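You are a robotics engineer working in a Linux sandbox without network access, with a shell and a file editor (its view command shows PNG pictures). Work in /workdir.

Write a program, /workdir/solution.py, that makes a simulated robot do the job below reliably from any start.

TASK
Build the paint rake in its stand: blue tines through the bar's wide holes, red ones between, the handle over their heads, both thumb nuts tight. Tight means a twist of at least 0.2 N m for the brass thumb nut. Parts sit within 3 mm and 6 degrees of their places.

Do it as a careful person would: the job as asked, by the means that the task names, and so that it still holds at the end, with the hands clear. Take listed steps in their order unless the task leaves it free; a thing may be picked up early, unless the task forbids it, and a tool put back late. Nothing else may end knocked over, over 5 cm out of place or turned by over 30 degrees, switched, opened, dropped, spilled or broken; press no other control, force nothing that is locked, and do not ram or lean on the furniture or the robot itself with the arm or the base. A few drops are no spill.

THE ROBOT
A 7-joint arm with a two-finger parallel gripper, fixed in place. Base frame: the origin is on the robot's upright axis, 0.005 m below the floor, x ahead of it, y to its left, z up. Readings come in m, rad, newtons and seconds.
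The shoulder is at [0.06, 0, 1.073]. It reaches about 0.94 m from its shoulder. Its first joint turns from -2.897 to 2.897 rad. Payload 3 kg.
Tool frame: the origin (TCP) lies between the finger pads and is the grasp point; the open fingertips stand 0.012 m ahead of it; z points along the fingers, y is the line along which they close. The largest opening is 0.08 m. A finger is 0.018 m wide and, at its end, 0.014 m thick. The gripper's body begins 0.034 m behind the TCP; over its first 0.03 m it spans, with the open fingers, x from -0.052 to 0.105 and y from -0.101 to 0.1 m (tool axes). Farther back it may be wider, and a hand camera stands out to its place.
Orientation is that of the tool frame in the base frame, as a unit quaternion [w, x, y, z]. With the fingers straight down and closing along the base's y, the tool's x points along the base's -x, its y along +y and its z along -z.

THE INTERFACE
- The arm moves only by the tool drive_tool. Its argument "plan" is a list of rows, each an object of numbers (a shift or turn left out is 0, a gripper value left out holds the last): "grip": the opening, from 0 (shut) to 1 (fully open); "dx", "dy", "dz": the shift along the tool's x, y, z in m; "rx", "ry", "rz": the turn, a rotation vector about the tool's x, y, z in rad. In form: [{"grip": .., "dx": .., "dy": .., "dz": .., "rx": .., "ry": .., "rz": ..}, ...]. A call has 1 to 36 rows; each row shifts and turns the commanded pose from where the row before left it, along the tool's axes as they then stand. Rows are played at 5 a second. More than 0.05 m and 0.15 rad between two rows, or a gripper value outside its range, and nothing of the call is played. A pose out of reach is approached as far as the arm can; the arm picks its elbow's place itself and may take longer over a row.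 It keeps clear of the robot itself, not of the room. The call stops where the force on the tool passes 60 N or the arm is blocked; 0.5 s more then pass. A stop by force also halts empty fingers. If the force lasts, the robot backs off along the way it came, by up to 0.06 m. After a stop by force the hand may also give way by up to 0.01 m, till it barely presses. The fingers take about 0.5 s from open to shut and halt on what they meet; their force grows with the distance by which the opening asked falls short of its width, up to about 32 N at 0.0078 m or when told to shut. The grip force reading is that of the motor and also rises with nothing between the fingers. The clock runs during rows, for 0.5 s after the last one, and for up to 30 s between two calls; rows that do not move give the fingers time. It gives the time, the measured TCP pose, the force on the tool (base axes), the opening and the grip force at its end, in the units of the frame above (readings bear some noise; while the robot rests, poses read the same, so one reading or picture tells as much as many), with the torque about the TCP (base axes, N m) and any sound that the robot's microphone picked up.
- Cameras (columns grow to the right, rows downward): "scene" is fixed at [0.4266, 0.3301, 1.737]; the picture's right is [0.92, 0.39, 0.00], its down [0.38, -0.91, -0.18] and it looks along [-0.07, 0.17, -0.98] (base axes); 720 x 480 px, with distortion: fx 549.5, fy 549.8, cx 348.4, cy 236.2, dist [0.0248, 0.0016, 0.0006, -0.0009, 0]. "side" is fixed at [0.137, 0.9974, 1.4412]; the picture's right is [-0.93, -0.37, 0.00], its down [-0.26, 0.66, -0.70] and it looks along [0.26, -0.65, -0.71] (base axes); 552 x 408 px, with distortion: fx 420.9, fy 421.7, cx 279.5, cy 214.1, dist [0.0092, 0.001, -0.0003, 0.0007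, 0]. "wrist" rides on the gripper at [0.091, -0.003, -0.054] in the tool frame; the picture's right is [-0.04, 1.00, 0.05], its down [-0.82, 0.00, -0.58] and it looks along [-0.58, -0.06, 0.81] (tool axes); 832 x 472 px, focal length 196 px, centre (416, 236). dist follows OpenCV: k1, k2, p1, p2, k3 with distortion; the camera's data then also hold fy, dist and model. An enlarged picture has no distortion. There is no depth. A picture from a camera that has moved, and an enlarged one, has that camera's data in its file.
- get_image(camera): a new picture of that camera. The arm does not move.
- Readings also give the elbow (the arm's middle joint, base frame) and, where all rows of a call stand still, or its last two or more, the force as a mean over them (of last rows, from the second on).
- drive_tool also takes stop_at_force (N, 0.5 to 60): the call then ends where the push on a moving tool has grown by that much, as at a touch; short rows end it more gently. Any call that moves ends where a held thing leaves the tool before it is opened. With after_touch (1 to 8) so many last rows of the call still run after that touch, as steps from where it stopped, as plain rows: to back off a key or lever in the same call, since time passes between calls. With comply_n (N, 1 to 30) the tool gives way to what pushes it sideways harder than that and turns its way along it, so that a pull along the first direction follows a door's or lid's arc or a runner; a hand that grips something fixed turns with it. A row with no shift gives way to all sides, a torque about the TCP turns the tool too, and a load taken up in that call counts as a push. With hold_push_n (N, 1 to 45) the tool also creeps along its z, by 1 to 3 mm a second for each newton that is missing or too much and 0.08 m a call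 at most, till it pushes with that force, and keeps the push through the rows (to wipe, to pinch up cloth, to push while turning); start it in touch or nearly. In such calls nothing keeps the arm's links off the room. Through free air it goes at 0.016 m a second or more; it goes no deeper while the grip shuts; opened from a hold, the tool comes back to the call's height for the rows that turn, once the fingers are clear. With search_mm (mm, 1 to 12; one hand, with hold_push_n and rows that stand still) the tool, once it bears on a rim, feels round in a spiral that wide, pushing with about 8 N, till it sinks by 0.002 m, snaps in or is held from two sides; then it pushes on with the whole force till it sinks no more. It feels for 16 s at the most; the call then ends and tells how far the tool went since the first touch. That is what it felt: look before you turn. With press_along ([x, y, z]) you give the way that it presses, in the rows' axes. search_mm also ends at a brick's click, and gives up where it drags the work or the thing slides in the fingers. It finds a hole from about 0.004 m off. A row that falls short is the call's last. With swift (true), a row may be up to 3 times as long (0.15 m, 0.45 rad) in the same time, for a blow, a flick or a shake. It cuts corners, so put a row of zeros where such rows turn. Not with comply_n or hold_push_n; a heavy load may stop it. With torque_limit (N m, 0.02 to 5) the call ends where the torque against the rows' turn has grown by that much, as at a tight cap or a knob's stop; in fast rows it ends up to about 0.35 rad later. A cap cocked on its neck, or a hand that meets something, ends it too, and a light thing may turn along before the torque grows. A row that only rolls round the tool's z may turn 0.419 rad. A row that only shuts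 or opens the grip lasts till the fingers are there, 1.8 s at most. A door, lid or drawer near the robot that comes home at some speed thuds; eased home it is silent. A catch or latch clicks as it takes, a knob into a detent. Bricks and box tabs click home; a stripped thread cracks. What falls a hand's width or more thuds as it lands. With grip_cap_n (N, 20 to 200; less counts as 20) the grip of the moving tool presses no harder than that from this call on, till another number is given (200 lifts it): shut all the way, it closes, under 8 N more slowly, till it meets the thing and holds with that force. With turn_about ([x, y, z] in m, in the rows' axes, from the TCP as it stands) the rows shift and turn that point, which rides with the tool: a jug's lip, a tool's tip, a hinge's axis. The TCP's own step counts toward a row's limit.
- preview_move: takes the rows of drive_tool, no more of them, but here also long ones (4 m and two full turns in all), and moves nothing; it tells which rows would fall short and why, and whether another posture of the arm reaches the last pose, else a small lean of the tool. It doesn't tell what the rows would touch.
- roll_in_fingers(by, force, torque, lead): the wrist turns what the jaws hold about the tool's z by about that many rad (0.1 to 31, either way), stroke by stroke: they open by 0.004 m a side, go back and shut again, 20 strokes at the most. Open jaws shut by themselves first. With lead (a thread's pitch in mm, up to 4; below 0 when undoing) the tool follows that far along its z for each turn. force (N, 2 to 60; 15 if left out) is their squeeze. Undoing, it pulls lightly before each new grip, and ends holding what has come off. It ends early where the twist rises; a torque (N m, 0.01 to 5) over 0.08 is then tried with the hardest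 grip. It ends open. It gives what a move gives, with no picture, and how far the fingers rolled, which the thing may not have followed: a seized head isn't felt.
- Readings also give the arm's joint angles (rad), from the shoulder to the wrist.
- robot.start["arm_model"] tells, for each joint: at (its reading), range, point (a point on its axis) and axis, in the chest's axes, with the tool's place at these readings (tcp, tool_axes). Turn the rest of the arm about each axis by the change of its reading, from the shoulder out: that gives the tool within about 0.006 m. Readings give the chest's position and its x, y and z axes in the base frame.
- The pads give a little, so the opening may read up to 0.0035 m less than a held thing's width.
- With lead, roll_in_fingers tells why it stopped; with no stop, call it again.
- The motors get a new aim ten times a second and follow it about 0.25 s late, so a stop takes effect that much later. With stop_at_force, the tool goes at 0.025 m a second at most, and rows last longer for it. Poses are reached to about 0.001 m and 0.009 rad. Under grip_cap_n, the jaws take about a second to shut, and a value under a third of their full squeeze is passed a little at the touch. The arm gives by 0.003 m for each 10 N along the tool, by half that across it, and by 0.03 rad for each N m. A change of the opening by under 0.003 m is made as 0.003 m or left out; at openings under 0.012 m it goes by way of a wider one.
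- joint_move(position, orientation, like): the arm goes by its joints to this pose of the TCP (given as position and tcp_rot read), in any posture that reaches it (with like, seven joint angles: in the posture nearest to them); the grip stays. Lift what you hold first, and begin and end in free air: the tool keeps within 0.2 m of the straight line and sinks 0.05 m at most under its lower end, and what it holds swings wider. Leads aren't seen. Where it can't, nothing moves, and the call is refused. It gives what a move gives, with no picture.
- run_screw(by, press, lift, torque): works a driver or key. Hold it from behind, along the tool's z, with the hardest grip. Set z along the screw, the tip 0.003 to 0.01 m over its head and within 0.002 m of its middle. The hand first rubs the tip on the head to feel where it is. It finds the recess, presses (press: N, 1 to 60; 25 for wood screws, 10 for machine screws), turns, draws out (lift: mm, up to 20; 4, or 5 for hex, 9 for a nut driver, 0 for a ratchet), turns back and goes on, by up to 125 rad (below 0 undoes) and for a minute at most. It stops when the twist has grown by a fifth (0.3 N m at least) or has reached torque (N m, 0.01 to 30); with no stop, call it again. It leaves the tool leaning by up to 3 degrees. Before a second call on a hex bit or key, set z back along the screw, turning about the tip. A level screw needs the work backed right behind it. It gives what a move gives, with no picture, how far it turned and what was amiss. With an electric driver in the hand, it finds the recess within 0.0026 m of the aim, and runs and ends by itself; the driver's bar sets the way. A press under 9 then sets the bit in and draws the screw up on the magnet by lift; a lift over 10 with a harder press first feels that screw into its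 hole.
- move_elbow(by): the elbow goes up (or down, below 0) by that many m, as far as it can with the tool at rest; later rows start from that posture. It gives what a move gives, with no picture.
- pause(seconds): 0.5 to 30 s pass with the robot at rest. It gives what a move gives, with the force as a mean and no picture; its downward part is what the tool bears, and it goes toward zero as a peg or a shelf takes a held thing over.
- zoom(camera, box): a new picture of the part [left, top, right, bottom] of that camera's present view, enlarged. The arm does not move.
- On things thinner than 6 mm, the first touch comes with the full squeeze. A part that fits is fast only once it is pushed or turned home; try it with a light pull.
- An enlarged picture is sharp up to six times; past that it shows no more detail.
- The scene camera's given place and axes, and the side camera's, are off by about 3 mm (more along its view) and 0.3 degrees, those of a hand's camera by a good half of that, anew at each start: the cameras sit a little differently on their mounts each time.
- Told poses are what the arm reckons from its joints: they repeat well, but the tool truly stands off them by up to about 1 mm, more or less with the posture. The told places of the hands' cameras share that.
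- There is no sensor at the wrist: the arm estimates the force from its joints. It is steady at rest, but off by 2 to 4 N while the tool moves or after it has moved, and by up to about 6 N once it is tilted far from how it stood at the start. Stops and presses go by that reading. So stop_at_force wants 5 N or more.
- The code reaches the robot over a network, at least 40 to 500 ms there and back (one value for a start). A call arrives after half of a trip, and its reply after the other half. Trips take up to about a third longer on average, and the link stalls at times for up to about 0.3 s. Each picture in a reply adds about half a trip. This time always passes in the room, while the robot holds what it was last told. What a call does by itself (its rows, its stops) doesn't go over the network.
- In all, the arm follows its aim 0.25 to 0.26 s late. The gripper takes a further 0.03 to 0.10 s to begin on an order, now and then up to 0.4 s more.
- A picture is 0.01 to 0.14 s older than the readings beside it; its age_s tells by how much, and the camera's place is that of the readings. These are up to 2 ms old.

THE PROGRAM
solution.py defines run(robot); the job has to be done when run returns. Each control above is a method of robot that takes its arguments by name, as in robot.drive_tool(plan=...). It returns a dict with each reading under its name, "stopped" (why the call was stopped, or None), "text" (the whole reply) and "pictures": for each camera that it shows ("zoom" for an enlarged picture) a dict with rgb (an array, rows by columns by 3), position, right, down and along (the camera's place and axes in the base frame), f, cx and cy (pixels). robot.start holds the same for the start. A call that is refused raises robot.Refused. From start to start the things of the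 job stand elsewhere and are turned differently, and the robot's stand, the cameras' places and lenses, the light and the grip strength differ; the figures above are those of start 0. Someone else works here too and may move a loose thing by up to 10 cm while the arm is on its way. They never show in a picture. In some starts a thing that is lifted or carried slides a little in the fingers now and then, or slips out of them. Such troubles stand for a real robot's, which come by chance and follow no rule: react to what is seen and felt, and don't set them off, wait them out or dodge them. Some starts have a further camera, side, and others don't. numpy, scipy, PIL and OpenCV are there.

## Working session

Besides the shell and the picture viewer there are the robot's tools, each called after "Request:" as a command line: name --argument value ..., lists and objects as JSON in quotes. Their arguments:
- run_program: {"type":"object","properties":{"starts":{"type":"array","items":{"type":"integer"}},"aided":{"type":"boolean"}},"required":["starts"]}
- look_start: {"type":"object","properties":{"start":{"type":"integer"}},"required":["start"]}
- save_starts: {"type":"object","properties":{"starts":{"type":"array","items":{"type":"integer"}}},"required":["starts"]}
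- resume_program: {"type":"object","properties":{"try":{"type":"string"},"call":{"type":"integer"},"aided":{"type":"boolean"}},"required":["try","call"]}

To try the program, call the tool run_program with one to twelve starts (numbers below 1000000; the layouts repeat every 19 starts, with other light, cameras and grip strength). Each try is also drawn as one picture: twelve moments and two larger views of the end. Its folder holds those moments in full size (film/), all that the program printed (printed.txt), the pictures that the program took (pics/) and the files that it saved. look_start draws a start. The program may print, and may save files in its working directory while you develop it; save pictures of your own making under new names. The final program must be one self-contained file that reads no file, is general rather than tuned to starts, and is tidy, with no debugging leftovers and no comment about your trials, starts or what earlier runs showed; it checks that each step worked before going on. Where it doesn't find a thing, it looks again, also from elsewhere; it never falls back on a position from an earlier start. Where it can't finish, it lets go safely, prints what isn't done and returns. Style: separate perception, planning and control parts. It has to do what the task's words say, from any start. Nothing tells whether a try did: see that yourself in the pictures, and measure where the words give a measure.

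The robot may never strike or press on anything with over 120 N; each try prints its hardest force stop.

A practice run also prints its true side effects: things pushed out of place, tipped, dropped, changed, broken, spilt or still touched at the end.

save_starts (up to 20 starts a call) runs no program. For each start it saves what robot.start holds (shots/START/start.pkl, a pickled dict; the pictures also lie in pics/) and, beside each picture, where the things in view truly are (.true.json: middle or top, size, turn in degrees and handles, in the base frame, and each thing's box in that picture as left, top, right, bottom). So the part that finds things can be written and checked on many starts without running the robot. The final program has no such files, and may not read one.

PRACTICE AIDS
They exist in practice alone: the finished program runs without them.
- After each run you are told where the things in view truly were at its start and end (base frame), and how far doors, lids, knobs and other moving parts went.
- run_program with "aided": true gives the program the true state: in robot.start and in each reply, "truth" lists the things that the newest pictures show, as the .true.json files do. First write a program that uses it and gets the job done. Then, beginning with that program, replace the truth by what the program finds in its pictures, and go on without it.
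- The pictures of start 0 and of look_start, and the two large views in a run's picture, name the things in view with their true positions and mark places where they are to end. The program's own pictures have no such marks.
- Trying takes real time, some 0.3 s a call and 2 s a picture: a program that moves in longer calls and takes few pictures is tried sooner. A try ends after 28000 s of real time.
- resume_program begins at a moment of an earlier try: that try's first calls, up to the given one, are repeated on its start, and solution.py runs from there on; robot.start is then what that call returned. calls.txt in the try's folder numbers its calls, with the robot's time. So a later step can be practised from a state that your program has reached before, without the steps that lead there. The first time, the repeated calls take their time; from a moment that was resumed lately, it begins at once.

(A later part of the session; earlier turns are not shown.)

```bash
cd /workdir && cat src/45_measure* src/50_planning*
```

```text
# =============================================================================
# Perception: measuring
# =============================================================================

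LYING = freedom(5, 5, 1, yaw=0.05)
RESTING = freedom(3, 3, 3, 0.05, 0.05, 0.05)
HELD = {"bar": freedom(5, 0.5, 5, 0.01, 0.1, 0.01), "handle": freedom(5, 0.5, 5, 0.01, 0.1, 0.01),
        "nut": freedom(0.3, 0.3, 3, 0.01, 0.1), "red": freedom(0.3, 0.3, 3, 0.03, 0.05),
        "blue": freedom(0.3, 0.3, 3, 0.03, 0.05)}


def sliding(part):
    """The freedom of a part to slide and turn a little on a level, whichever way up it lies."""
    upward = np.abs(part.pose.R[2])
    return freedom(*0.2 + 3 * np.sqrt(1 - np.minimum(upward, 1) ** 2), *0.03 * upward)


def best_fit(views, guesses, free, reach, others=()):
    return max((fit(views, guess, free, reach, others) for guess in guesses), key=lambda part: part.support)


def upturned(nut):
    return nut.placed(nut.pose @ Pose(turn(Y * np.pi), Z * NUT_TOP * nut.scale[2]))


def head_in_bar(view, bar, x, highest):
    """The head of the tine in a hole of the bar, standing up to `highest` above its seat, or None."""
    for rise in range(0, highest + 1, 4):
        head = fit([view], bar.carrying("head", (x, 0, BAR_TOP + rise)), freedom(0.7, 0.7, 2), 3, [bar])
        trace('  head', view, head, bar.local(head.pose.p) - (x, 0, BAR_TOP))
        if head.support > 0.5 and head_colour(view, head, bar) == tine_colour(x):
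            return head
    return None


def tine_in_block(views, block, seat):
    """The colour of the tine in a seat of the block, or None."""
    heads = [fit([view], block.carrying("head", seat), freedom(1, 1, 0.5), 2) for view in views]
    return next(filter(None, map(head_colour, views, heads)), None)


def sight_bar(view, level, scale, slack, *guesses):
    """Bars in a view whose height and size are known only roughly."""
    guesses = [*guesses, *(fit([view], guess, freedom(15, 15, yaw=0.05, width=0.05), 12) for guess in guesses)]
    return confirmed(view, "bar", patch_guesses(view, "bar", level, scale, (1 - slack, 1 + slack)) + guesses, 0.1)


def triangulate(first, second):
    """The bar at its true height and size, from two (view, bar) pairs that assumed a height."""
    eyes = [view.camera.p for view, _ in (first, second)]
    rays = [bar.at(Z * BAR_TOP) - view.camera.p for view, bar in (first, second)]
    sizes = [240 * bar.scale[0] for _, bar in (first, second)]
    system = np.vstack([np.column_stack([rays[0], -rays[1]]), [sizes[0], -sizes[1]]])
    gap = np.append(eyes[1] - eyes[0], 0)
    factors = np.linalg.lstsq(system, gap, rcond=None)[0]
    if length(gap) < 80 or length(system @ factors - gap) > 20:
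        return None
    bar = second[1]
    return Part(bar.shape, Pose(bar.pose.R, eyes[1] + factors[1] * (bar.pose.p - eyes[1])),
                factors[1] * bar.scale)


def held_part(view, kind, grip, scale):
    """The part in the fingers.  It may have slid or swung since it was seen at `grip`."""
    def after(slip):
        slide, sink, swing = slip
        tool = view.hand.pose.nudged((slide, 0, sink, 0, swing, 0))
        return fit([view], Part(SHAPES[kind], tool @ grip, scale), HELD[kind], 3)

    best = after((0, 0, 0))
    slides = (0, -6, 6) if kind in PLATES else (0, -3, 3)
    for swing, sink, slide in product((0, -0.08, 0.08, -0.18, 0.18, -0.3, 0.3), (0, 4, 8), slides):
        if best.support > 0.72:
            break
        best = max(best, after((slide, sink, swing)), key=lambda part: part.support)
    return best


def peak_twist(moments, idle):
    """The most twist that noisy readings vouch for.  It rises and falls as the pads slip over the knurls."""
    highest = np.sort(moments)[::-1] - np.mean(idle)
    return max(np.mean(highest[:count]) - doubt for count, doubt in zip(range(1, len(highest) + 1), (0.12, 0.06, 0.03)))


def sustained(moments, idle):
    """Whether a firm twist has lasted so long that more than the nut may be turning."""
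    return len(moments) >= 4 and min(moments[-4:]) - np.mean(idle) > 0.22


def raised_points(views, table):
    """Points of whatever stands on the table, from three views a little apart."""
    first, *others = views
    rows, columns = first.rgb.shape[:2]
    pixels = np.stack(np.meshgrid(np.arange(columns), np.arange(rows)), -1)
    anchors = np.float32(list(product((0.3 * columns, 0.7 * columns), (0.1 * rows, 0.5 * rows))))
    heights = np.arange(-30, 180, 5)
    images = [cv2.GaussianBlur(np.sqrt(view.rgb + 4), (0, 0), 0.7) for view in views]
    images = [image - cv2.blur(image, (15, 15)) for image in images]
    costs = np.zeros((len(heights), rows, columns), np.float32)
    for cost, height in zip(costs, heights):
        for view, image in zip(others, images[1:]):
            warp = cv2.getPerspectiveTransform(np.float32(view.project(first.on_level(anchors, table + height))), anchors)
            cost += cv2.blur(np.abs(cv2.warpPerspective(image, warp, (columns, rows)) - images[0]).sum(-1), (7, 7))
    best = heights[costs.argmin(0)]
    rival = np.where(np.abs(heights[:, None, None] - best) > 20, costs, np.inf).min(0)
    sure = (best > 25) & (best < 150) & (rival > 1.6 * costs.min(0) + 0.1)
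    sure = cv2.erode(sure.astype(np.uint8), np.ones((3, 3))) > 0
    points = first.on_level(pixels[sure], table + best[sure][:, None])
    points = 4 * np.unique(np.round(points[first.shows(points)] / 4), axis=0)
    return points[KDTree(points).query_ball_point(points, 12, return_length=True) >= 12]


# =============================================================================
# Planning
# =============================================================================

SHOULDER = np.array([60.0, 0.0, 1073.0])
WRIST_BACK, WRIST_ASIDE = 207, 88       # from the TCP to the centre of the wrist
UPPER_ARM, FOREARM, FOREARM_KINK = 327, 393, 0.21
LEAST_REACH, EASY_REACH, FULL_REACH = 300, 706, 715     # from the shoulder to the centre of the wrist
ROLL_MIDDLE, ROLL_RANGE = 0.785, 2.6    # of the last joint, counted from the arm's bearing
FINGERS_DOWN = np.diag([-1.0, 1.0, -1.0])
CAMERA = Box((20, 112), (-18, 18), (-100, -44))
LEAST_PITCH, MOST_PITCH, MOST_LEAN = -0.5, 0.8, 0.56    # at which the hand still clears the table under its fingers
WIDEST = 80
NUT_GRASP = FINGERTIP + 3.2             # the TCP's height above a nut's foot while it is turned


def all_round(degrees):
    return np.radians(np.arange(0, 360, degrees))


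def bearing(point):
    return float(np.arctan2(point[1] - SHOULDER[1], point[0] - SHOULDER[0]))


def tool_at(position, facing, pitch=0.0):
    """Fingers down and the camera looking towards `facing`; a pitch lifts the camera."""
    return Pose(turn(Z * facing) @ FINGERS_DOWN @ turn(Y * pitch), np.array(position, float))


def wrist_roll(position, facing):
    """How far the last joint is from the middle of its range."""
    return wrap(facing - bearing(position) - ROLL_MIDDLE)


def facing_and_lean(tool):
    """The tool's yaw, unwrapped as the last joint demands, and the turn that leans it."""
    axis = np.cross(-Z, tool.R[:, 2])
    lean = unit(axis) * np.arctan2(length(axis), -tool.R[2, 2])
    facing = Pose(turn(-lean) @ tool.R @ FINGERS_DOWN).yaw
    return bearing(tool.p) + ROLL_MIDDLE + wrist_roll(tool.p, facing), lean


def facing_along(part):
    """That direction along a part which leaves the last joint more room."""
    return min((part.pose.yaw, part.pose.yaw + np.pi), key=lambda yaw: abs(wrist_roll(part.pose.p, yaw)))


def facing_across(part):
    """That direction across a part which leads away from the robot."""
    return bearing(part.pose.p) + wrap(part.pose.yaw + np.pi / 2 - bearing(part.pose.p), np.pi)


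def turned_towards(part, yaw):
    """A part that is the same from both ends, with its x axis nearest to a yaw."""
    flipped = abs(wrap(part.pose.yaw - yaw)) > np.pi / 2
    return part.placed(part.pose @ Pose(turn(Z * np.pi * flipped)))


def wrist_centre(tool):
    """Where the wrist's centre lies from the shoulder."""
    axis = tool.R[:, 2]
    behind = tool.p - WRIST_BACK * axis - SHOULDER
    return behind - WRIST_ASIDE * unit(behind - (behind @ axis) * axis)


def stretch(tool):
    return length(wrist_centre(tool))


def forearm(centre):
    """The forearm's direction with the elbow up."""
    cosine = (centre @ centre + FOREARM ** 2 - UPPER_ARM ** 2) / (2 * length(centre) * FOREARM)
    return turn((np.arccos(np.clip(cosine, -1, 1)) + FOREARM_KINK) * unit(np.cross(Z, centre))) @ unit(centre)


def within_reach(tool, reach=EASY_REACH):
    """The pose, drawn towards the robot as far as the arm needs."""
    for _ in range(500):
        if stretch(tool) > reach:
            tool = tool.shifted(-2 * heading(bearing(tool.p)))
    return tool


def pull_needed(points):
    """The shift that brings the farthest of some points within reach of the upright tool."""
    tool = max((tool_at(point, 0) for point in points), key=stretch)
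    return np.zeros(3) if stretch(tool) < FULL_REACH else within_reach(tool).p - tool.p


def path(start, end, stride):
    """Poses from one pose to another, at most `stride` and a small turn apart."""
    (facing0, lean0), (facing1, lean1) = facing_and_lean(start), facing_and_lean(end)
    swing = abs(facing1 - facing0) + length(lean1 - lean0)
    count = int(max(length(end.p - start.p) / stride, swing / 0.14)) + 1
    return [Pose(turn(lean0 + t * (lean1 - lean0)) @ tool_at(end.p, facing0 + t * (facing1 - facing0)).R,
                 start.p + t * (end.p - start.p)) for t in np.arange(1, count + 1) / count]


def spin(start, angle, stride=0.41):
    """Poses that only roll the tool about its own axis."""
    count = int(abs(angle) / stride) + 1
    return [start @ Pose(turn(Z * angle * t)) for t in np.arange(1, count + 1) / count]


def viewpoint(target, facing, height, ahead=0.25):
    """The tool `height` above a point, which the camera sees `ahead` of straight down (a slope)."""
    return within_reach(tool_at(target + Z * height + heading(facing) * (90 - ahead * (height + 54)), facing))


def calibration_poses(bar):
    """Shifted, leant and turned views of the bar, which between them fix the camera's mount."""
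    top, facing = bar.at(Z * BAR_TOP), facing_across(bar)
    middle = viewpoint(top, facing, 150)
    poses = [viewpoint(top, facing - 1.2, 150, 0.55)] if wrist_roll(top, facing) > 1.2 - ROLL_RANGE else []
    poses += [within_reach(middle.nudged(step)) for step in (
        (0, -110, 0, 0, 0, 0), (0, -55, 0, -0.35, 0, 0), (0, 55, 0, 0.35, 0, 0), (0, 110, 0, 0, 0, 0))]
    return poses + [viewpoint(top, facing + angle, 150, 0.55) for angle in (1.2, 2.4)]


def distance_to(box, points):
    """Distances from points to a box, below zero inside it."""
    beyond = np.maximum(box.low - points, points - box.high)
    return np.linalg.norm(np.maximum(beyond, 0), axis=1) + np.minimum(beyond.max(1), 0)


def clearance(tool, opening, obstacles):
    """The least distance from the hand to some points as it comes down to a pose."""
    near = obstacles[np.linalg.norm((obstacles - tool.p)[:, :2], axis=1) < 190]
    boxes = hand_model(tool, opening).shape + [CAMERA]
    points = tool.inverse()(np.vstack([near, near - Z * 25, near - Z * 60]))
    points = points[points[:, 2] < 40]
    return min(distance_to(box, points).min(initial=100) for box in boxes)


def strain(tool):
    """A cost for coming near the ends of the arm's reach or of its last joint, or near a straight wrist."""
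    (facing, lean), centre = facing_and_lean(tool), wrist_centre(tool)
    bend, aside, _ = turn(-Z * bearing(tool.p)) @ turn(-lean) @ forearm(centre)
    rolls = wrist_roll(tool.p, facing) - np.array([0, np.arctan2(aside, max(bend, 0.3))])
    reach = length(centre)
    excesses = (reach - EASY_REACH, reach - FULL_REACH, LEAST_REACH - reach, max(abs(rolls)) - ROLL_RANGE, 0.2 - bend)
    return np.maximum(excesses, 0) @ (1, 200, 2, 10000, 300)


def crowding(tool, opening, obstacles):
    """A cost for coming near obstacles."""
    room = clearance(tool, opening, obstacles)
    return 30 * max(4 - room, 0) + 0.5 * max(20 - room, 0)


def best_option(options, obstacles):
    """Of (tool pose, opening, drawback) options, the best for room, reach and drawback."""
    best, least = None, np.inf
    for cost, index in sorted((strain(tool) + drawback, index) for index, (tool, _, drawback) in enumerate(options)):
        if cost >= least:
            break
        cost += crowding(*options[index][:2], obstacles)
        if cost < least:
            best, least = options[index], cost
    trace('      option', best[0], best[1], 'stretch', stretch(best[0]), 'room', clearance(*best[:2], obstacles), 'cost', least)
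    return best[:2]


def lowest_grasp(pitch):
    """How high the TCP is when the fingers' lowest corner is a millimetre off the ground."""
    return 1 + FINGERTIP * np.cos(pitch) + 9 * abs(np.sin(pitch))


def lengthwise_grasps(part, width, foot, offsets, leans):
    """Grasps across a long part, `offsets` ahead of its middle; the first offset is the best."""
    options = []
    for facing, offset, pitch, lean in product(part.pose.yaw + np.array([0, np.pi]), offsets, (0, -0.2, 0.2), leans):
        grasp = tool_at((offset, 0, foot * part.scale[2] + lowest_grasp(pitch)), 0, pitch) @ Pose(turn(X * lean))
        drawback = 0.2 * abs(offset - offsets[0]) + 4 * abs(wrist_roll(part.pose.p, facing))
        options.append((turned_towards(part, facing).pose @ grasp, width * part.scale[1] + 16,
                        drawback + 300 * (abs(pitch) + abs(lean))))
    return options


def bar_grasps(bar):
    return lengthwise_grasps(bar, BAR_WIDTH, 0.5, (0, *range(-60, 61, 5)), (0,))


def handle_grasps(handle):
    return lengthwise_grasps(handle, GRIP_WIDTH, 16, (-15, -25, 0, 15), (0, -0.15, 0.15, -0.3, 0.3))


def quarter_turns(part):
    """By how many quarter turns a long part has rolled over."""
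    return round(np.arctan2(part.pose.R[2, 1], part.pose.R[2, 2]) / (np.pi / 2))


def edge_grasps(kind, part):
    """Shallow grasps of the upper edge of a long part that has rolled over."""
    roll = turn(-X * quarter_turns(part) * np.pi / 2)
    half = np.array([0, BAR_WIDTH, PLATES[kind]]) * part.scale / 2
    top = half * (Z + roll[:, 2])
    return [(part.pose @ Pose(roll, top) @ tool_at((x * part.scale[0], 0, FINGERTIP - 9), facing),
             2 * abs(half @ roll[:, 1]) + 14, abs(x) / 5)
            for x, facing in product((0, -28, 28, -56, 56) if kind == "bar" else (-66, 66), (0, np.pi))]


def low_grasp(part, facing, pitch):
    """The tool over the middle of a part, with the fingers as far down its sides as they go."""
    return tool_at((*part.middle[:2], part.foot + lowest_grasp(pitch)), facing, pitch)


def unlike(options, tools):
    """The options, with a drawback for resembling some poses of the tool."""
    def resemblance(tool, other):
        return length(tool.p - other.p) < 20 and np.trace(tool.R.T @ other.R) > 1 + 2 * np.cos(0.5)

    return [(tool, opening, drawback + 60 * sum(resemblance(tool, other) for other in tools))
            for tool, opening, drawback in options]


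def upright_grasps(part, opening, facing):
    """Grasps of a round part from all sides; `facing` is the best."""
    return [(low_grasp(part, yaw, 0), opening, 2 * abs(wrist_roll(part.pose.p, yaw) - wrist_roll(part.pose.p, facing)))
            for yaw in facing + all_round(10)]


def righting_grasps(part, opening):
    """Grasps of a round part that has fallen over, leaning so that the hand can turn it upright."""
    axis = part.pose.R[:, 2]
    facings = all_round(10) if axis[2] < -0.9 else [np.arctan2(axis[1], axis[0])]
    steepest = min(MOST_PITCH, part.pose.tilt)
    return [(low_grasp(part, facing, steepest - less), opening, 100 * less)
            for facing, less in product(facings, (0, 0.1))]


def makeshift_grasps(part, offsets=(0,)):
    """Grasps from any side, leaning or off centre, that serve to bring a round part to a better place."""
    corners, options = part.corners(), []
    spot = np.append(part.middle[:2], part.foot)
    for facing in all_round(6):
        side = heading(facing + np.pi / 2)
        width, skew = np.ptp(corners @ side), abs(side @ part.pose.R[:, 2])
        for pitch, offset in product(np.arange(LEAST_PITCH + 0.1, MOST_PITCH + 0.01, 0.1), offsets):
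            options.append((tool_at(spot + side * offset + Z * lowest_grasp(pitch), facing, pitch),
                            min(width + 13 + 2 * abs(offset), WIDEST),
                            50 + 15 * abs(pitch) + (20 if skew > 0.985 else 40 * skew) + abs(offset) / 2))
    return options


def fallen_tine_grasps(tine):
    head = tine.carrying("head", (0, 0, 0))
    beside_shaft = [option for option in makeshift_grasps(head, (0, -12, 12))
                    if abs(option[0].R[:, 1] @ tine.pose.R[:, 2]) < 0.65]
    return righting_grasps(head, 28) + makeshift_grasps(tine) + beside_shaft


def raking_options(part):
    """Poses that set the tip of one wide open finger on a part that cannot be grasped where it lies."""
    hull = part.hull()
    top = hull[hull[:, 2] > hull[:, 2].max() - 1.5]
    top = np.append(top[:, :2].mean(0), top[:, 2].max())
    options = []
    for facing, pitch, side in product(all_round(6), (-0.4, 0, 0.4, 0.6, 0.8, 1.0), (-1, 1)):
        fingertip = np.array([-9 * np.sign(pitch), side * (WIDEST / 2 + 4), FINGERTIP])
        options.append((tool_at(top, facing, pitch) @ Pose(p=-fingertip), WIDEST, 10 * abs(pitch)))
    return options


def raking_shift(part, spots, obstacles):
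    """The shift that takes a part into the open, within reach and towards places known to be on the table."""
    crowd, table = KDTree(obstacles[:, :2]), KDTree(spots or [SHOULDER])

    def cost(shift):
        way = np.linspace(part.middle, part.middle + shift, 7)
        rooms = crowd.query(way[:, :2])[0]
        return (max(60 - rooms[-1], 0) + 10 * max(min(rooms[0], 25) - rooms.min(), 0)
                + 2 * max(stretch(tool_at(way[-1], 0)) - 650, 0) + 0.5 * table.query(way[-1])[0])

    return min((60 * heading(angle) for angle in all_round(15)), key=cost)


def parking_options(load, attitude, opening, spots, obstacles):
    """Poses that put a load on the table where it is easy to take again.

    The load is given in the tool's frame, and `attitude` turns the tool from upright.
    """
    crowd, options = KDTree(obstacles[:, :2]), []
    is_round = np.ptp(load.corners(), axis=0).max() < WIDEST
    for spot, facing in product(spots, all_round(15)):
        tool = tool_at(spot, facing) @ Pose(attitude)
        hang = tool.p[2] - load.placed(tool @ load.pose).foot
        tool = tool.shifted(Z * max(hang, lowest_grasp(np.arcsin(tool.R[2, 0])) - 1))
        part = load.placed(tool @ load.pose)
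        room = crowd.query(part.hull()[:, :2])[0].min()
        drawback = max(70 - room, 0.1 * (room - 70), 20 * (25 - room)) + max(stretch(tool_at(spot, 0)) - 650, 0)
        if is_round and part.pose.tilt > 0.5:
            again = righting_grasps(part, opening)[0][0]
            drawback += strain(again) + crowding(again, opening, obstacles)
        options.append((tool, opening, drawback))
    return options


def settled_grip(tool, part):
    """The part's pose in the tool's frame once the pads have squared and centred it."""
    grip = tool.inverse() @ part.pose
    if abs(grip.R[1, 2]) > 0.9:
        return grip
    axis = unit(grip.R[:, 2] * [1, 0, 1])
    return Pose(np.column_stack([np.cross(Y, axis), Y, axis]), grip.p * [1, 0, 1])


def righting_pitch(grip):
    """The tool's pitch at which what it holds is upright."""
    return float(np.arctan2(grip.R[0, 2], -grip.R[2, 2]))


def free_arc(point, opening, obstacles):
    """The widest range of facings (least, most) through which the upright hand can turn at a point."""
    facings = bearing(point) + ROLL_MIDDLE + np.linspace(-2.3, 2.3, 47)
    rooms = np.array([clearance(tool_at(point, facing), opening, obstacles) for facing in facings])
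    free = np.flatnonzero(rooms >= min(3, np.median(rooms)))
    arc = max(np.split(free, np.flatnonzero(np.diff(free) > 1) + 1), key=len)
    return facings[arc[0]], facings[arc[-1]]


def probing_offsets(step):
    """Where to try a fit: at the aim, then on opposite sides of it in two rings."""
    return [np.zeros(3)] + [side * step * radius * heading(start + third * np.pi / 3)
                            for (radius, start), third, side in product(((1, 0), (1.8, 0.5)), range(3), (1, -1))]
```

```bash
cd /workdir && cat src/60_control* src/65_bench*
```

```text
# =============================================================================
# Control: the robot
# =============================================================================

class Failure(Exception):
    """A step could not be done."""


def require(condition, complaint):
    if not condition:
        raise Failure(complaint)


class Robot:
    """The robot's controls in millimetres and absolute poses."""

    def __init__(self, api):
        self.api = api
        self.reply = api.pause(seconds=0.5)
        self.aim = self.pose
        self.grip = self.opening
        self.home = self.joints
        self.mount_error = np.zeros(6)
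        self.lens = make_view(api.get_image(camera="wrist")["pictures"]["wrist"], self.hand)
        self.mount = self.pose.inverse() @ self.lens.camera

    @property
    def pose(self):
        w, *xyz = self.reply["tcp_rot"]
        return Pose(Rotation.from_quat([*xyz, w]).as_matrix(), 1000 * np.array(self.reply["position"]))

    @property
    def joints(self):
        return list(self.reply["joint angles"])

    @property
    def contorted(self):
        """Whether the wrist has turned over, which it may do where it passes its straight position."""
        return abs(self.joints[4]) > 1.6 or self.joints[5] < 0

    @property
    def opening(self):
        return 1000 * self.reply["opening"]

    @property
    def moment(self):
        return self.reply["moment"][2]

    @property
    def hand(self):
        return hand_model(self.pose, self.opening)

    @property
    def holds(self):
        return self.grip == 0 and self.opening > 1

    def look_from_above(self):
        return make_view(self.api.get_image(camera="scene")["pictures"]["scene"], self.hand)

    def look(self, points=None, margin=12):
        """A picture of the hand camera, enlarged to hold the points with a margin in pixels."""
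        size = np.array(self.lens.rgb.shape[1::-1])
        share, middle = 1.0, size / 2
        if points is not None:
            pixels = np.clip(replace(self.lens, camera=self.pose @ self.mount).project(points), 0, size)
            share = max(*(np.ptp(pixels, axis=0) + 2 * margin) / size, 1 / 6)
            middle = (pixels.min(0) + pixels.max(0)) / 2
        if share > 0.9:
            picture = self.api.get_image(camera="wrist")["pictures"]["wrist"]
        else:
            corner = np.clip(middle - share * size / 2, 0, size * (1 - share))
            box = [int(value) for value in (*corner, *(corner + share * size))]
            picture = self.api.zoom(camera="wrist", box=box)["pictures"]["zoom"]
        view = make_view(picture, self.hand)
        hand = hand_model(view.camera @ self.mount.inverse(), self.opening)
        return replace(view, hand=hand).corrected(self.mount_error)

    def play(self, poses, **options):
        """Drives through the poses.  Tells whether the way was free."""
        for first in range(0, len(poses), 36):
            rows, aim = [], self.aim
            for pose in poses[first:first + 36]:
                step, aim = aim.inverse() @ pose, pose
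                numbers = np.round([*step.p / 1000, *turn_vector(step.R), min(self.grip / WIDEST, 1)], 7)
                rows.append(dict(zip(("dx", "dy", "dz", "rx", "ry", "rz", "grip"), numbers.tolist())))
            self.reply = self.api.drive_tool(plan=rows, **options)
            self.aim = aim
            if self.reply["stopped"] or length(self.pose.p - aim.p) > 6:
                self.aim = self.pose
                return False
        return True

    def move(self, *goals, opening=None, stride=40):
        """Moves through free air and learns a little of how the arm stands off its aim."""
        self.grip = self.grip if opening is None else opening
        legs = [pose for start, end in zip((self.aim, *goals), goals) for pose in path(start, end, stride)]
        if not self.play(legs + [goals[-1]]):
            raise Failure(f"a move was cut short ({self.reply['stopped']})")
        error = self.aim.inverse() @ self.pose
        trace('      moved', error.p, turn_vector(error.R) * 1000)
        self.aim = self.aim.nudged(0.4 * np.concatenate([error.p, turn_vector(error.R)]))

    def travel(self, goal, level, opening=None):
        """Goes up to at least `level`, across, and gently down to the goal."""
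        level = max(level, min(self.aim.p[2], goal.p[2]))
        up, over = (within_reach(pose.at_height(level), FULL_REACH) if pose.p[2] < level else pose
                    for pose in (self.aim, goal))
        if opening is not None and opening > self.grip + 1 and self.aim.p[2] < level - 5:
            self.move(up)
        self.move(up, over, opening=opening)
        require(level <= goal.p[2] or self.feel(goal, stride=10, force=15), "something is in the hand's way")

    def straighten(self, height):
        """Brings the arm back to the kind of posture in which it started, with the tool upright."""
        goal = within_reach(tool_at(self.aim.at_height(height).p, facing_and_lean(self.aim)[0]), 600)
        like = [bearing(goal.p), *self.home[1:6], -ROLL_MIDDLE - wrist_roll(goal.p, facing_and_lean(goal)[0])]
        self.reply = self.api.joint_move(position=(goal.p / 1000).tolist(), like=like,
                                         orientation=np.roll(Rotation.from_matrix(goal.R).as_quat(), 1).tolist())
        self.aim = self.pose

    def settle(self, goal, points, tolerance):
        """Comes down to the goal until some points of the tool lie right, seen from above."""
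        self.move(goal.shifted(Z * 5), goal)
        for _ in range(5):
            error = np.linalg.norm((self.pose(points) - goal(points))[:, :2], axis=1).max()
            trace('    settle', error)
            if error < tolerance:
                return
            self.move(goal.shifted(Z * 5), goal)

    def feel(self, goal, stride=1.0, force=7):
        """Goes slowly to the goal, or until a touch.  Tells whether it got there."""
        return self.play(path(self.aim, goal, stride), stop_at_force=force)

    def drag(self, shift, force):
        """Moves sideways while pressing down."""
        self.play([self.aim] * 5 + path(self.aim, self.aim.shifted(shift), 2.5),
                  hold_push_n=force, press_along=(-self.aim.R[2]).tolist())
        self.aim = self.pose

    def rise(self, by, stride=20):
        self.move(self.aim.shifted(Z * by), stride=stride)

    def set_jaws(self, opening):
        self.grip = opening
        self.play([self.aim])

    def swing_to(self, goal):
        """Rolls the tool on the spot to the facing of a pose close by, and goes there."""
        self.play(spin(self.aim, facing_and_lean(self.aim)[0] - facing_and_lean(goal)[0]))
        self.move(goal)

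    def let_go_of_nut(self, opening):
        """Opens and rolls back a little, which frees a pad that has caught in the knurls."""
        self.grip, eased = opening, self.aim.at_height(max(self.aim.p[2], self.pose.p[2]))
        self.play([eased] * 4 + spin(eased, -0.4))

    def run_on(self, angle, opening, stride=0.41):
        """Grips a nut, turns it clockwise while it turns freely, and lets go.  Returns the turn."""
        self.set_jaws(0)
        facing, pressed = facing_and_lean(self.pose)[0], self.aim.shifted(-Z * 0.8)
        self.play([pressed] + spin(pressed, angle, stride), torque_limit=0.4)
        require(self.holds, "there is no nut between the fingers")
        turned = facing - facing_and_lean(self.pose)[0]
        self.let_go_of_nut(opening)
        trace('    stroke', turned)
        return turned

    def wind(self, angle, opening, twist, idle):
        """Grips a nut, turns it step by step up to a twist, and lets go.  Returns the twist reached.

        Pressing down keeps the stand from turning along.  `idle` collects readings of the
        moment with open fingers, which give its zero.
        """
        idle.append(self.moment)
        self.set_jaws(0)
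        require(self.holds, "there is no nut between the fingers")
        self.play([self.aim.shifted(-Z * 2.5)])
        moments, step = [], 0.12
        while not moments or angle > 0 and peak_twist(moments, idle) < twist and not sustained(moments, idle):
            self.play(spin(self.aim, step))
            moments.append(self.moment)
            angle, step = angle - step, 0.12 if self.moment - np.mean(idle) > 0.15 else 0.2
        self.let_go_of_nut(opening)
        idle.append(self.moment)
        trace('    wind', np.mean(idle), np.array(moments), peak_twist(moments, idle))
        return peak_twist(moments, idle)


# =============================================================================
# Control: looking for things
# =============================================================================

class Bench:
    """Knows where things were last seen, and takes the camera there to look again."""

    def __init__(self, robot):
        self.robot = robot
        self.table = robot.pose.p[2] - 300
        self.scale = np.ones(3)
        self.middle = robot.pose.at_height(self.table).p
        self.seen = {}              # the things on the table, by kind
        self.bar = None             # once it is in the stand
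        self.stand = None           # as last seen under the bar
        self.fitted = []            # (kind, seat) of what sits on the bar
        self.load = None            # the kind of part in the fingers
        self.grip = None            # its pose in the tool's frame
        self.stock = {}             # the colour of the tine in each seat of the block
        self.clutter = np.zeros((0, 3))
        self.spots = []             # places known to be on the table

    def held(self, tool=None):
        """The part in the fingers, with the tool where it is or at another pose."""
        return Part(SHAPES[self.load], (tool or self.robot.pose) @ self.grip, self.scale)

    def level(self, *goals):
        """The height at which the hand and its load clear the work, turned as now or as at the goals."""
        hangs = [FINGERTIP]
        for tool in (self.robot.aim, *goals):
            hangs.append(tool.p[2] - tool(CAMERA.corners())[:, 2].min())
            hangs.append(tool.p[2] - self.held(tool).foot if self.load else 0)
        near = self.clutter[np.linalg.norm((self.clutter - self.middle)[:, :2], axis=1) < 250]
        rake_top = self.table + (SEAT + BAR_TOP + HEAD_TOP + GRIP_TOP) * self.scale[2]
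        return near[:, 2].max(initial=rake_top) + max(hangs) + 5

    def go(self, goal, opening=None):
        self.robot.travel(goal, self.level(goal), opening)

    def look(self, points=None, margin=12):
        """A view past the part in the fingers."""
        view = self.robot.look(points, margin)
        return replace(view, load=self.held(view.hand.pose) if self.load else None)

    def rake(self, *kinds):
        """What sits on the bar, or those of it that are of some kinds."""
        return [self.bar.carrying(kind, seat) for kind, seat in self.fitted if kind in kinds or not kinds]

    def things(self):
        things = list(chain(*self.seen.values()))
        things += [block.carrying("head", seat) for block in self.seen.get("block", ())
                   for seat in BLOCK_SEATS if self.stock.get(seat, True)]
        return things + ([self.bar, self.bar.carrying("stand", -Z * SEAT)] + self.rake() if self.bar else [])

    def obstacles(self, target=None):
        """Points of everything on the table, or of all that the hand could meet on its way to a target."""
        if target is None:
            return np.vstack([self.clutter] + [thing.hull() for thing in self.things()])
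        points = np.vstack([self.clutter] + [thing.hull() for thing in self.things()
                                             if length(thing.pose.p - target.pose.p) > 8])
        return points[points[:, 2] > target.foot + 2]

    def note(self, kind, part):
        """Keeps in mind where a part has been seen, put or lost."""
        others = [nut for nut in self.seen["nut"] if length(nut.middle - part.middle) > 20] if kind == "nut" else []
        self.seen[kind] = [part] + others

    def take(self, kind, part):
        """Keeps in mind that a part has been picked up, and that its place is free."""
        self.load, self.grip = kind, settled_grip(self.robot.pose, part)
        self.seen[kind] = self.seen.get(kind, [])[1:]
        if kind in PLATES and part.foot < self.table + 3 and part.pose.tilt < 0.05:
            self.spots += [spot + share * (self.middle - spot) for share in (0, 0.15, 0.3)
                           for spot in part.at([(x, 0, 0) for x in range(-105, 106, 35)])]

    def look_at(self, points, facing, height, ahead=0.25, margin=12):
        """Takes the camera above some points and returns a view of them."""
        target = np.append(points[:, :2].mean(0), points[:, 2].min())
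        height = max(height, self.level(tool_at(target, facing)) - target[2])
        self.go(viewpoint(target, facing, height, ahead), None if self.load else WIDEST)
        return self.look(points, margin)

    def sweep(self, height):
        """Wide views of both cameras, with the hand at several places above the work."""
        facing = bearing(self.middle)
        for aside, back in ((0, 0), (-250, 0), (250, 0), (0, 200), (-400, 200), (400, 200)):
            target = self.middle + aside * heading(facing + np.pi / 2) - back * heading(facing)
            if length((target - SHOULDER)[:2]) > 350:
                self.robot.travel(viewpoint(target, bearing(target), height), self.table + height)
                yield self.look()
                yield self.robot.look_from_above()

    def find_bar(self, overview):
        """The bar at its true height and size, from two views of it."""
        for view in chain([overview], self.sweep(300)):
            for rough in sight_bar(view, self.table, self.scale, 0.35)[:1]:
                self.robot.move(viewpoint(rough.pose.p, facing_across(rough), 300), opening=WIDEST)
                closer = self.robot.look()
                for again in sight_bar(closer, self.table, self.scale, 0.35):
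                    bar = triangulate((view, rough), (closer, again))
                    trace('bar', closer, bar)
                    if bar:
                        return bar
        raise Failure("the bar was not found")

    def survey(self):
        """Measures the table's height, the kit's size and the camera's mount, and maps the bench."""
        robot = self.robot
        robot.mount_error = np.zeros(6)
        overview = robot.look_from_above()
        bar, sightings = self.find_bar(overview), []
        for pose in calibration_poses(bar):
            robot.move(pose)
            view = robot.look(bar.corners(), 25)
            for found in sight_bar(view, bar.pose.p[2], bar.scale, 0.15, bar)[:1]:
                found = fit([view], found, freedom(3, 3, 3, 0.01, 0.01, 0.02, 0.02, 0.1), 3)
                bar = turned_towards(found, bar.pose.yaw)
                sightings.append((view, bar))
                trace('  sighting', view, bar)
        require(len(sightings) >= 5, "the bar was lost from sight")
        robot.mount_error, bar = calibrate(sightings)
        trace('calibrated', robot.mount_error[:3], robot.mount_error[3:] * 1000, bar, bar.scale * 100)
        require(bar.support > 0.6, "the views of the bar disagree")
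        self.table, self.scale, self.middle = bar.pose.p[2], bar.scale, bar.pose.p
        self.clutter = np.zeros((0, 3))
        self.seen = {kind: detect(overview, kind, self.middle, self.scale)[:count]
                     for kind, count in (("stand", 1), ("handle", 1), ("block", 1), ("nut", 2))}
        self.seen["bar"] = [bar]
        trace('survey', overview, *chain(*self.seen.values()))
        stand = self.locate("stand")
        self.middle = stand.pose.p
        self.map_clutter(viewpoint(self.middle, facing_across(stand), 270, 0))

    def map_clutter(self, pose):
        views = []
        for shift in ((0, 0, 0), (0, 35, 0), (35, 0, 0)):
            self.robot.move(pose @ Pose(p=np.array(shift, float)))
            views.append(self.robot.look())
            trace('  scan', views[-1])
        points = raised_points(views, self.table)
        self.clutter = points[KDTree(self.obstacles()[:, :2]).query(points[:, :2])[0] > 20]
        trace('clutter', len(points), len(self.clutter))

    def candidates(self, view, kind):
        """Loose parts of a kind in a view, the likeliest first."""
        standing = detect(view, kind, self.robot.pose.at_height(self.table).p, self.scale)
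        dropped = [replace(part, support=part.support - 0.1)
                   for part in detect_dropped(view, kind, self.table, self.scale)]
        parts = []
        for part in sorted(standing + dropped, key=lambda part: -part.support):
            if not any(in_line(view, part, other) for other in parts + self.rake(kind)):
                parts.append(part)
        trace('  candidates', kind, view, *parts)
        return parts

    def inspect(self, kind, guess, facing):
        """Looks closely at the place where a part was seen.  Returns the part, or None."""
        view = self.look_at(guess.corners(), facing, 165, 0.6 if kind == "nut" else 0.25, 30)
        found = confirmed(view, kind, [guess, upturned(guess)] if kind == "nut" else [guess])
        if not found or found[0].support < (0.8 if kind in TUMBLES else 0.7):
            found = self.candidates(view, kind) or found
        trace('inspect', kind, view, *(found or [None, guess]))
        if not found:
            return None
        views, part = [view], found[0]
        if part.pose.tilt > 0.001 or abs(part.foot - self.table) > 3:
            views.append(self.look_at(part.corners(), facing + 1.2, 165, 0.5, 30))
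            part = best_fit(views, [along_sight(view, part, factor) for factor in np.linspace(0.91, 1.09, 7)], TUMBLED, 3)
            trace('  two views', view, part, part.foot - self.table)
            trace('  two views', views[1], part)
            if part.support < 0.65 or part.foot < self.table - 5:
                return None
            part = part.standing_on(self.table) if part.foot < self.table + 2.5 else part
            if part.pose.tilt > (0.12 if kind == "nut" else 0.02):
                return part
        return fit(views, part.placed(upright(part.pose.p, part.pose.yaw)), LYING, 2)

    def search(self, point):
        """Views of the table round a point, from all sides."""
        for turned in (0, np.pi, np.pi / 2, -np.pi / 2):
            yield self.look_at(circle(np.append(point[:2], self.table), 190)[0], bearing(point) + turned, 240, 0.4)

    def guesses(self, kind):
        """Where a part may be: where it was last seen, near there, or anywhere on the bench."""
        views, tried = self.sweep(270), []
        if self.seen.get(kind):
            last = self.seen[kind].pop(0)
            yield last
            views = chain(self.search(last.pose.p), views)
        for view in views:
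            fresh = [part for part in self.candidates(view, kind) if sum(length(part.middle - p) < 15 for p in tried) < 2]
            tried += [part.middle for part in fresh[:3]]
            yield from fresh[:3]

    def locate(self, kind, facing=None):
        """A loose part of this kind, freshly measured."""
        for guess in self.guesses(kind):
            usual = bearing(guess.pose.p) if kind in ("nut", *SHAFT_RADII) else facing_across(guess)
            part = self.inspect(kind, guess, usual if facing is None else facing)
            if part:
                self.note(kind, part)
                self.clutter = self.clutter[KDTree(part.hull()[:, :2]).query(self.clutter[:, :2])[0] > 20]
                return part
        raise Failure(f"the {kind}{' tine' * (kind in SHAFT_RADII)} was not found")

    def take_stock(self):
        """Sees, from two places, which tines stand in the block."""
        block = self.locate("block", self.bar.pose.yaw)
        steep = self.look(block.corners())
        slanting = self.look_at(block.corners(), self.bar.pose.yaw, 165, 0.6)
        self.stock = {seat: tine_in_block([slanting, steep], block, seat) for seat in BLOCK_SEATS}
        trace('stock', slanting, block, list(self.stock.values()))

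    def track_bar(self, view, *others):
        """Follows the bar in the stand.  Tells whether the view shows it where it was."""
        bar = fit([view], self.bar, freedom(2, 2, 0.5, yaw=0.02), 2.5, self.rake() + list(others))
        trace('  track bar', view, bar, self.bar.pose.inverse()(bar.pose.p))
        if bar.support > 0.5:
            self.bar = bar
        return bar.support > 0.5

    def inspect_rake(self):
        """A view of the whole rake, which is looked for if the stand has been moved."""
        for _ in range(2):
            stand = self.bar.carrying("stand", -Z * SEAT)
            view = self.look_at(np.vstack([stand.corners(), self.bar.corners()]), facing_across(stand), 160, 0.27)
            self.stand = fit([view], stand, LYING, 4, [self.bar] + self.rake())
            trace('  track stand', view, self.stand)
            if self.stand.support > 0.35 and self.track_bar(view, self.stand):
                return view
            self.seen["loaded stand"] = [self.bar.carrying("loaded stand", -Z * SEAT)]
            stand = turned_towards(self.locate("loaded stand"), self.bar.pose.yaw)
            self.bar, self.seen["loaded stand"] = stand.carrying("bar", Z * SEAT), []
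        raise Failure("the bar is not in the stand")
```

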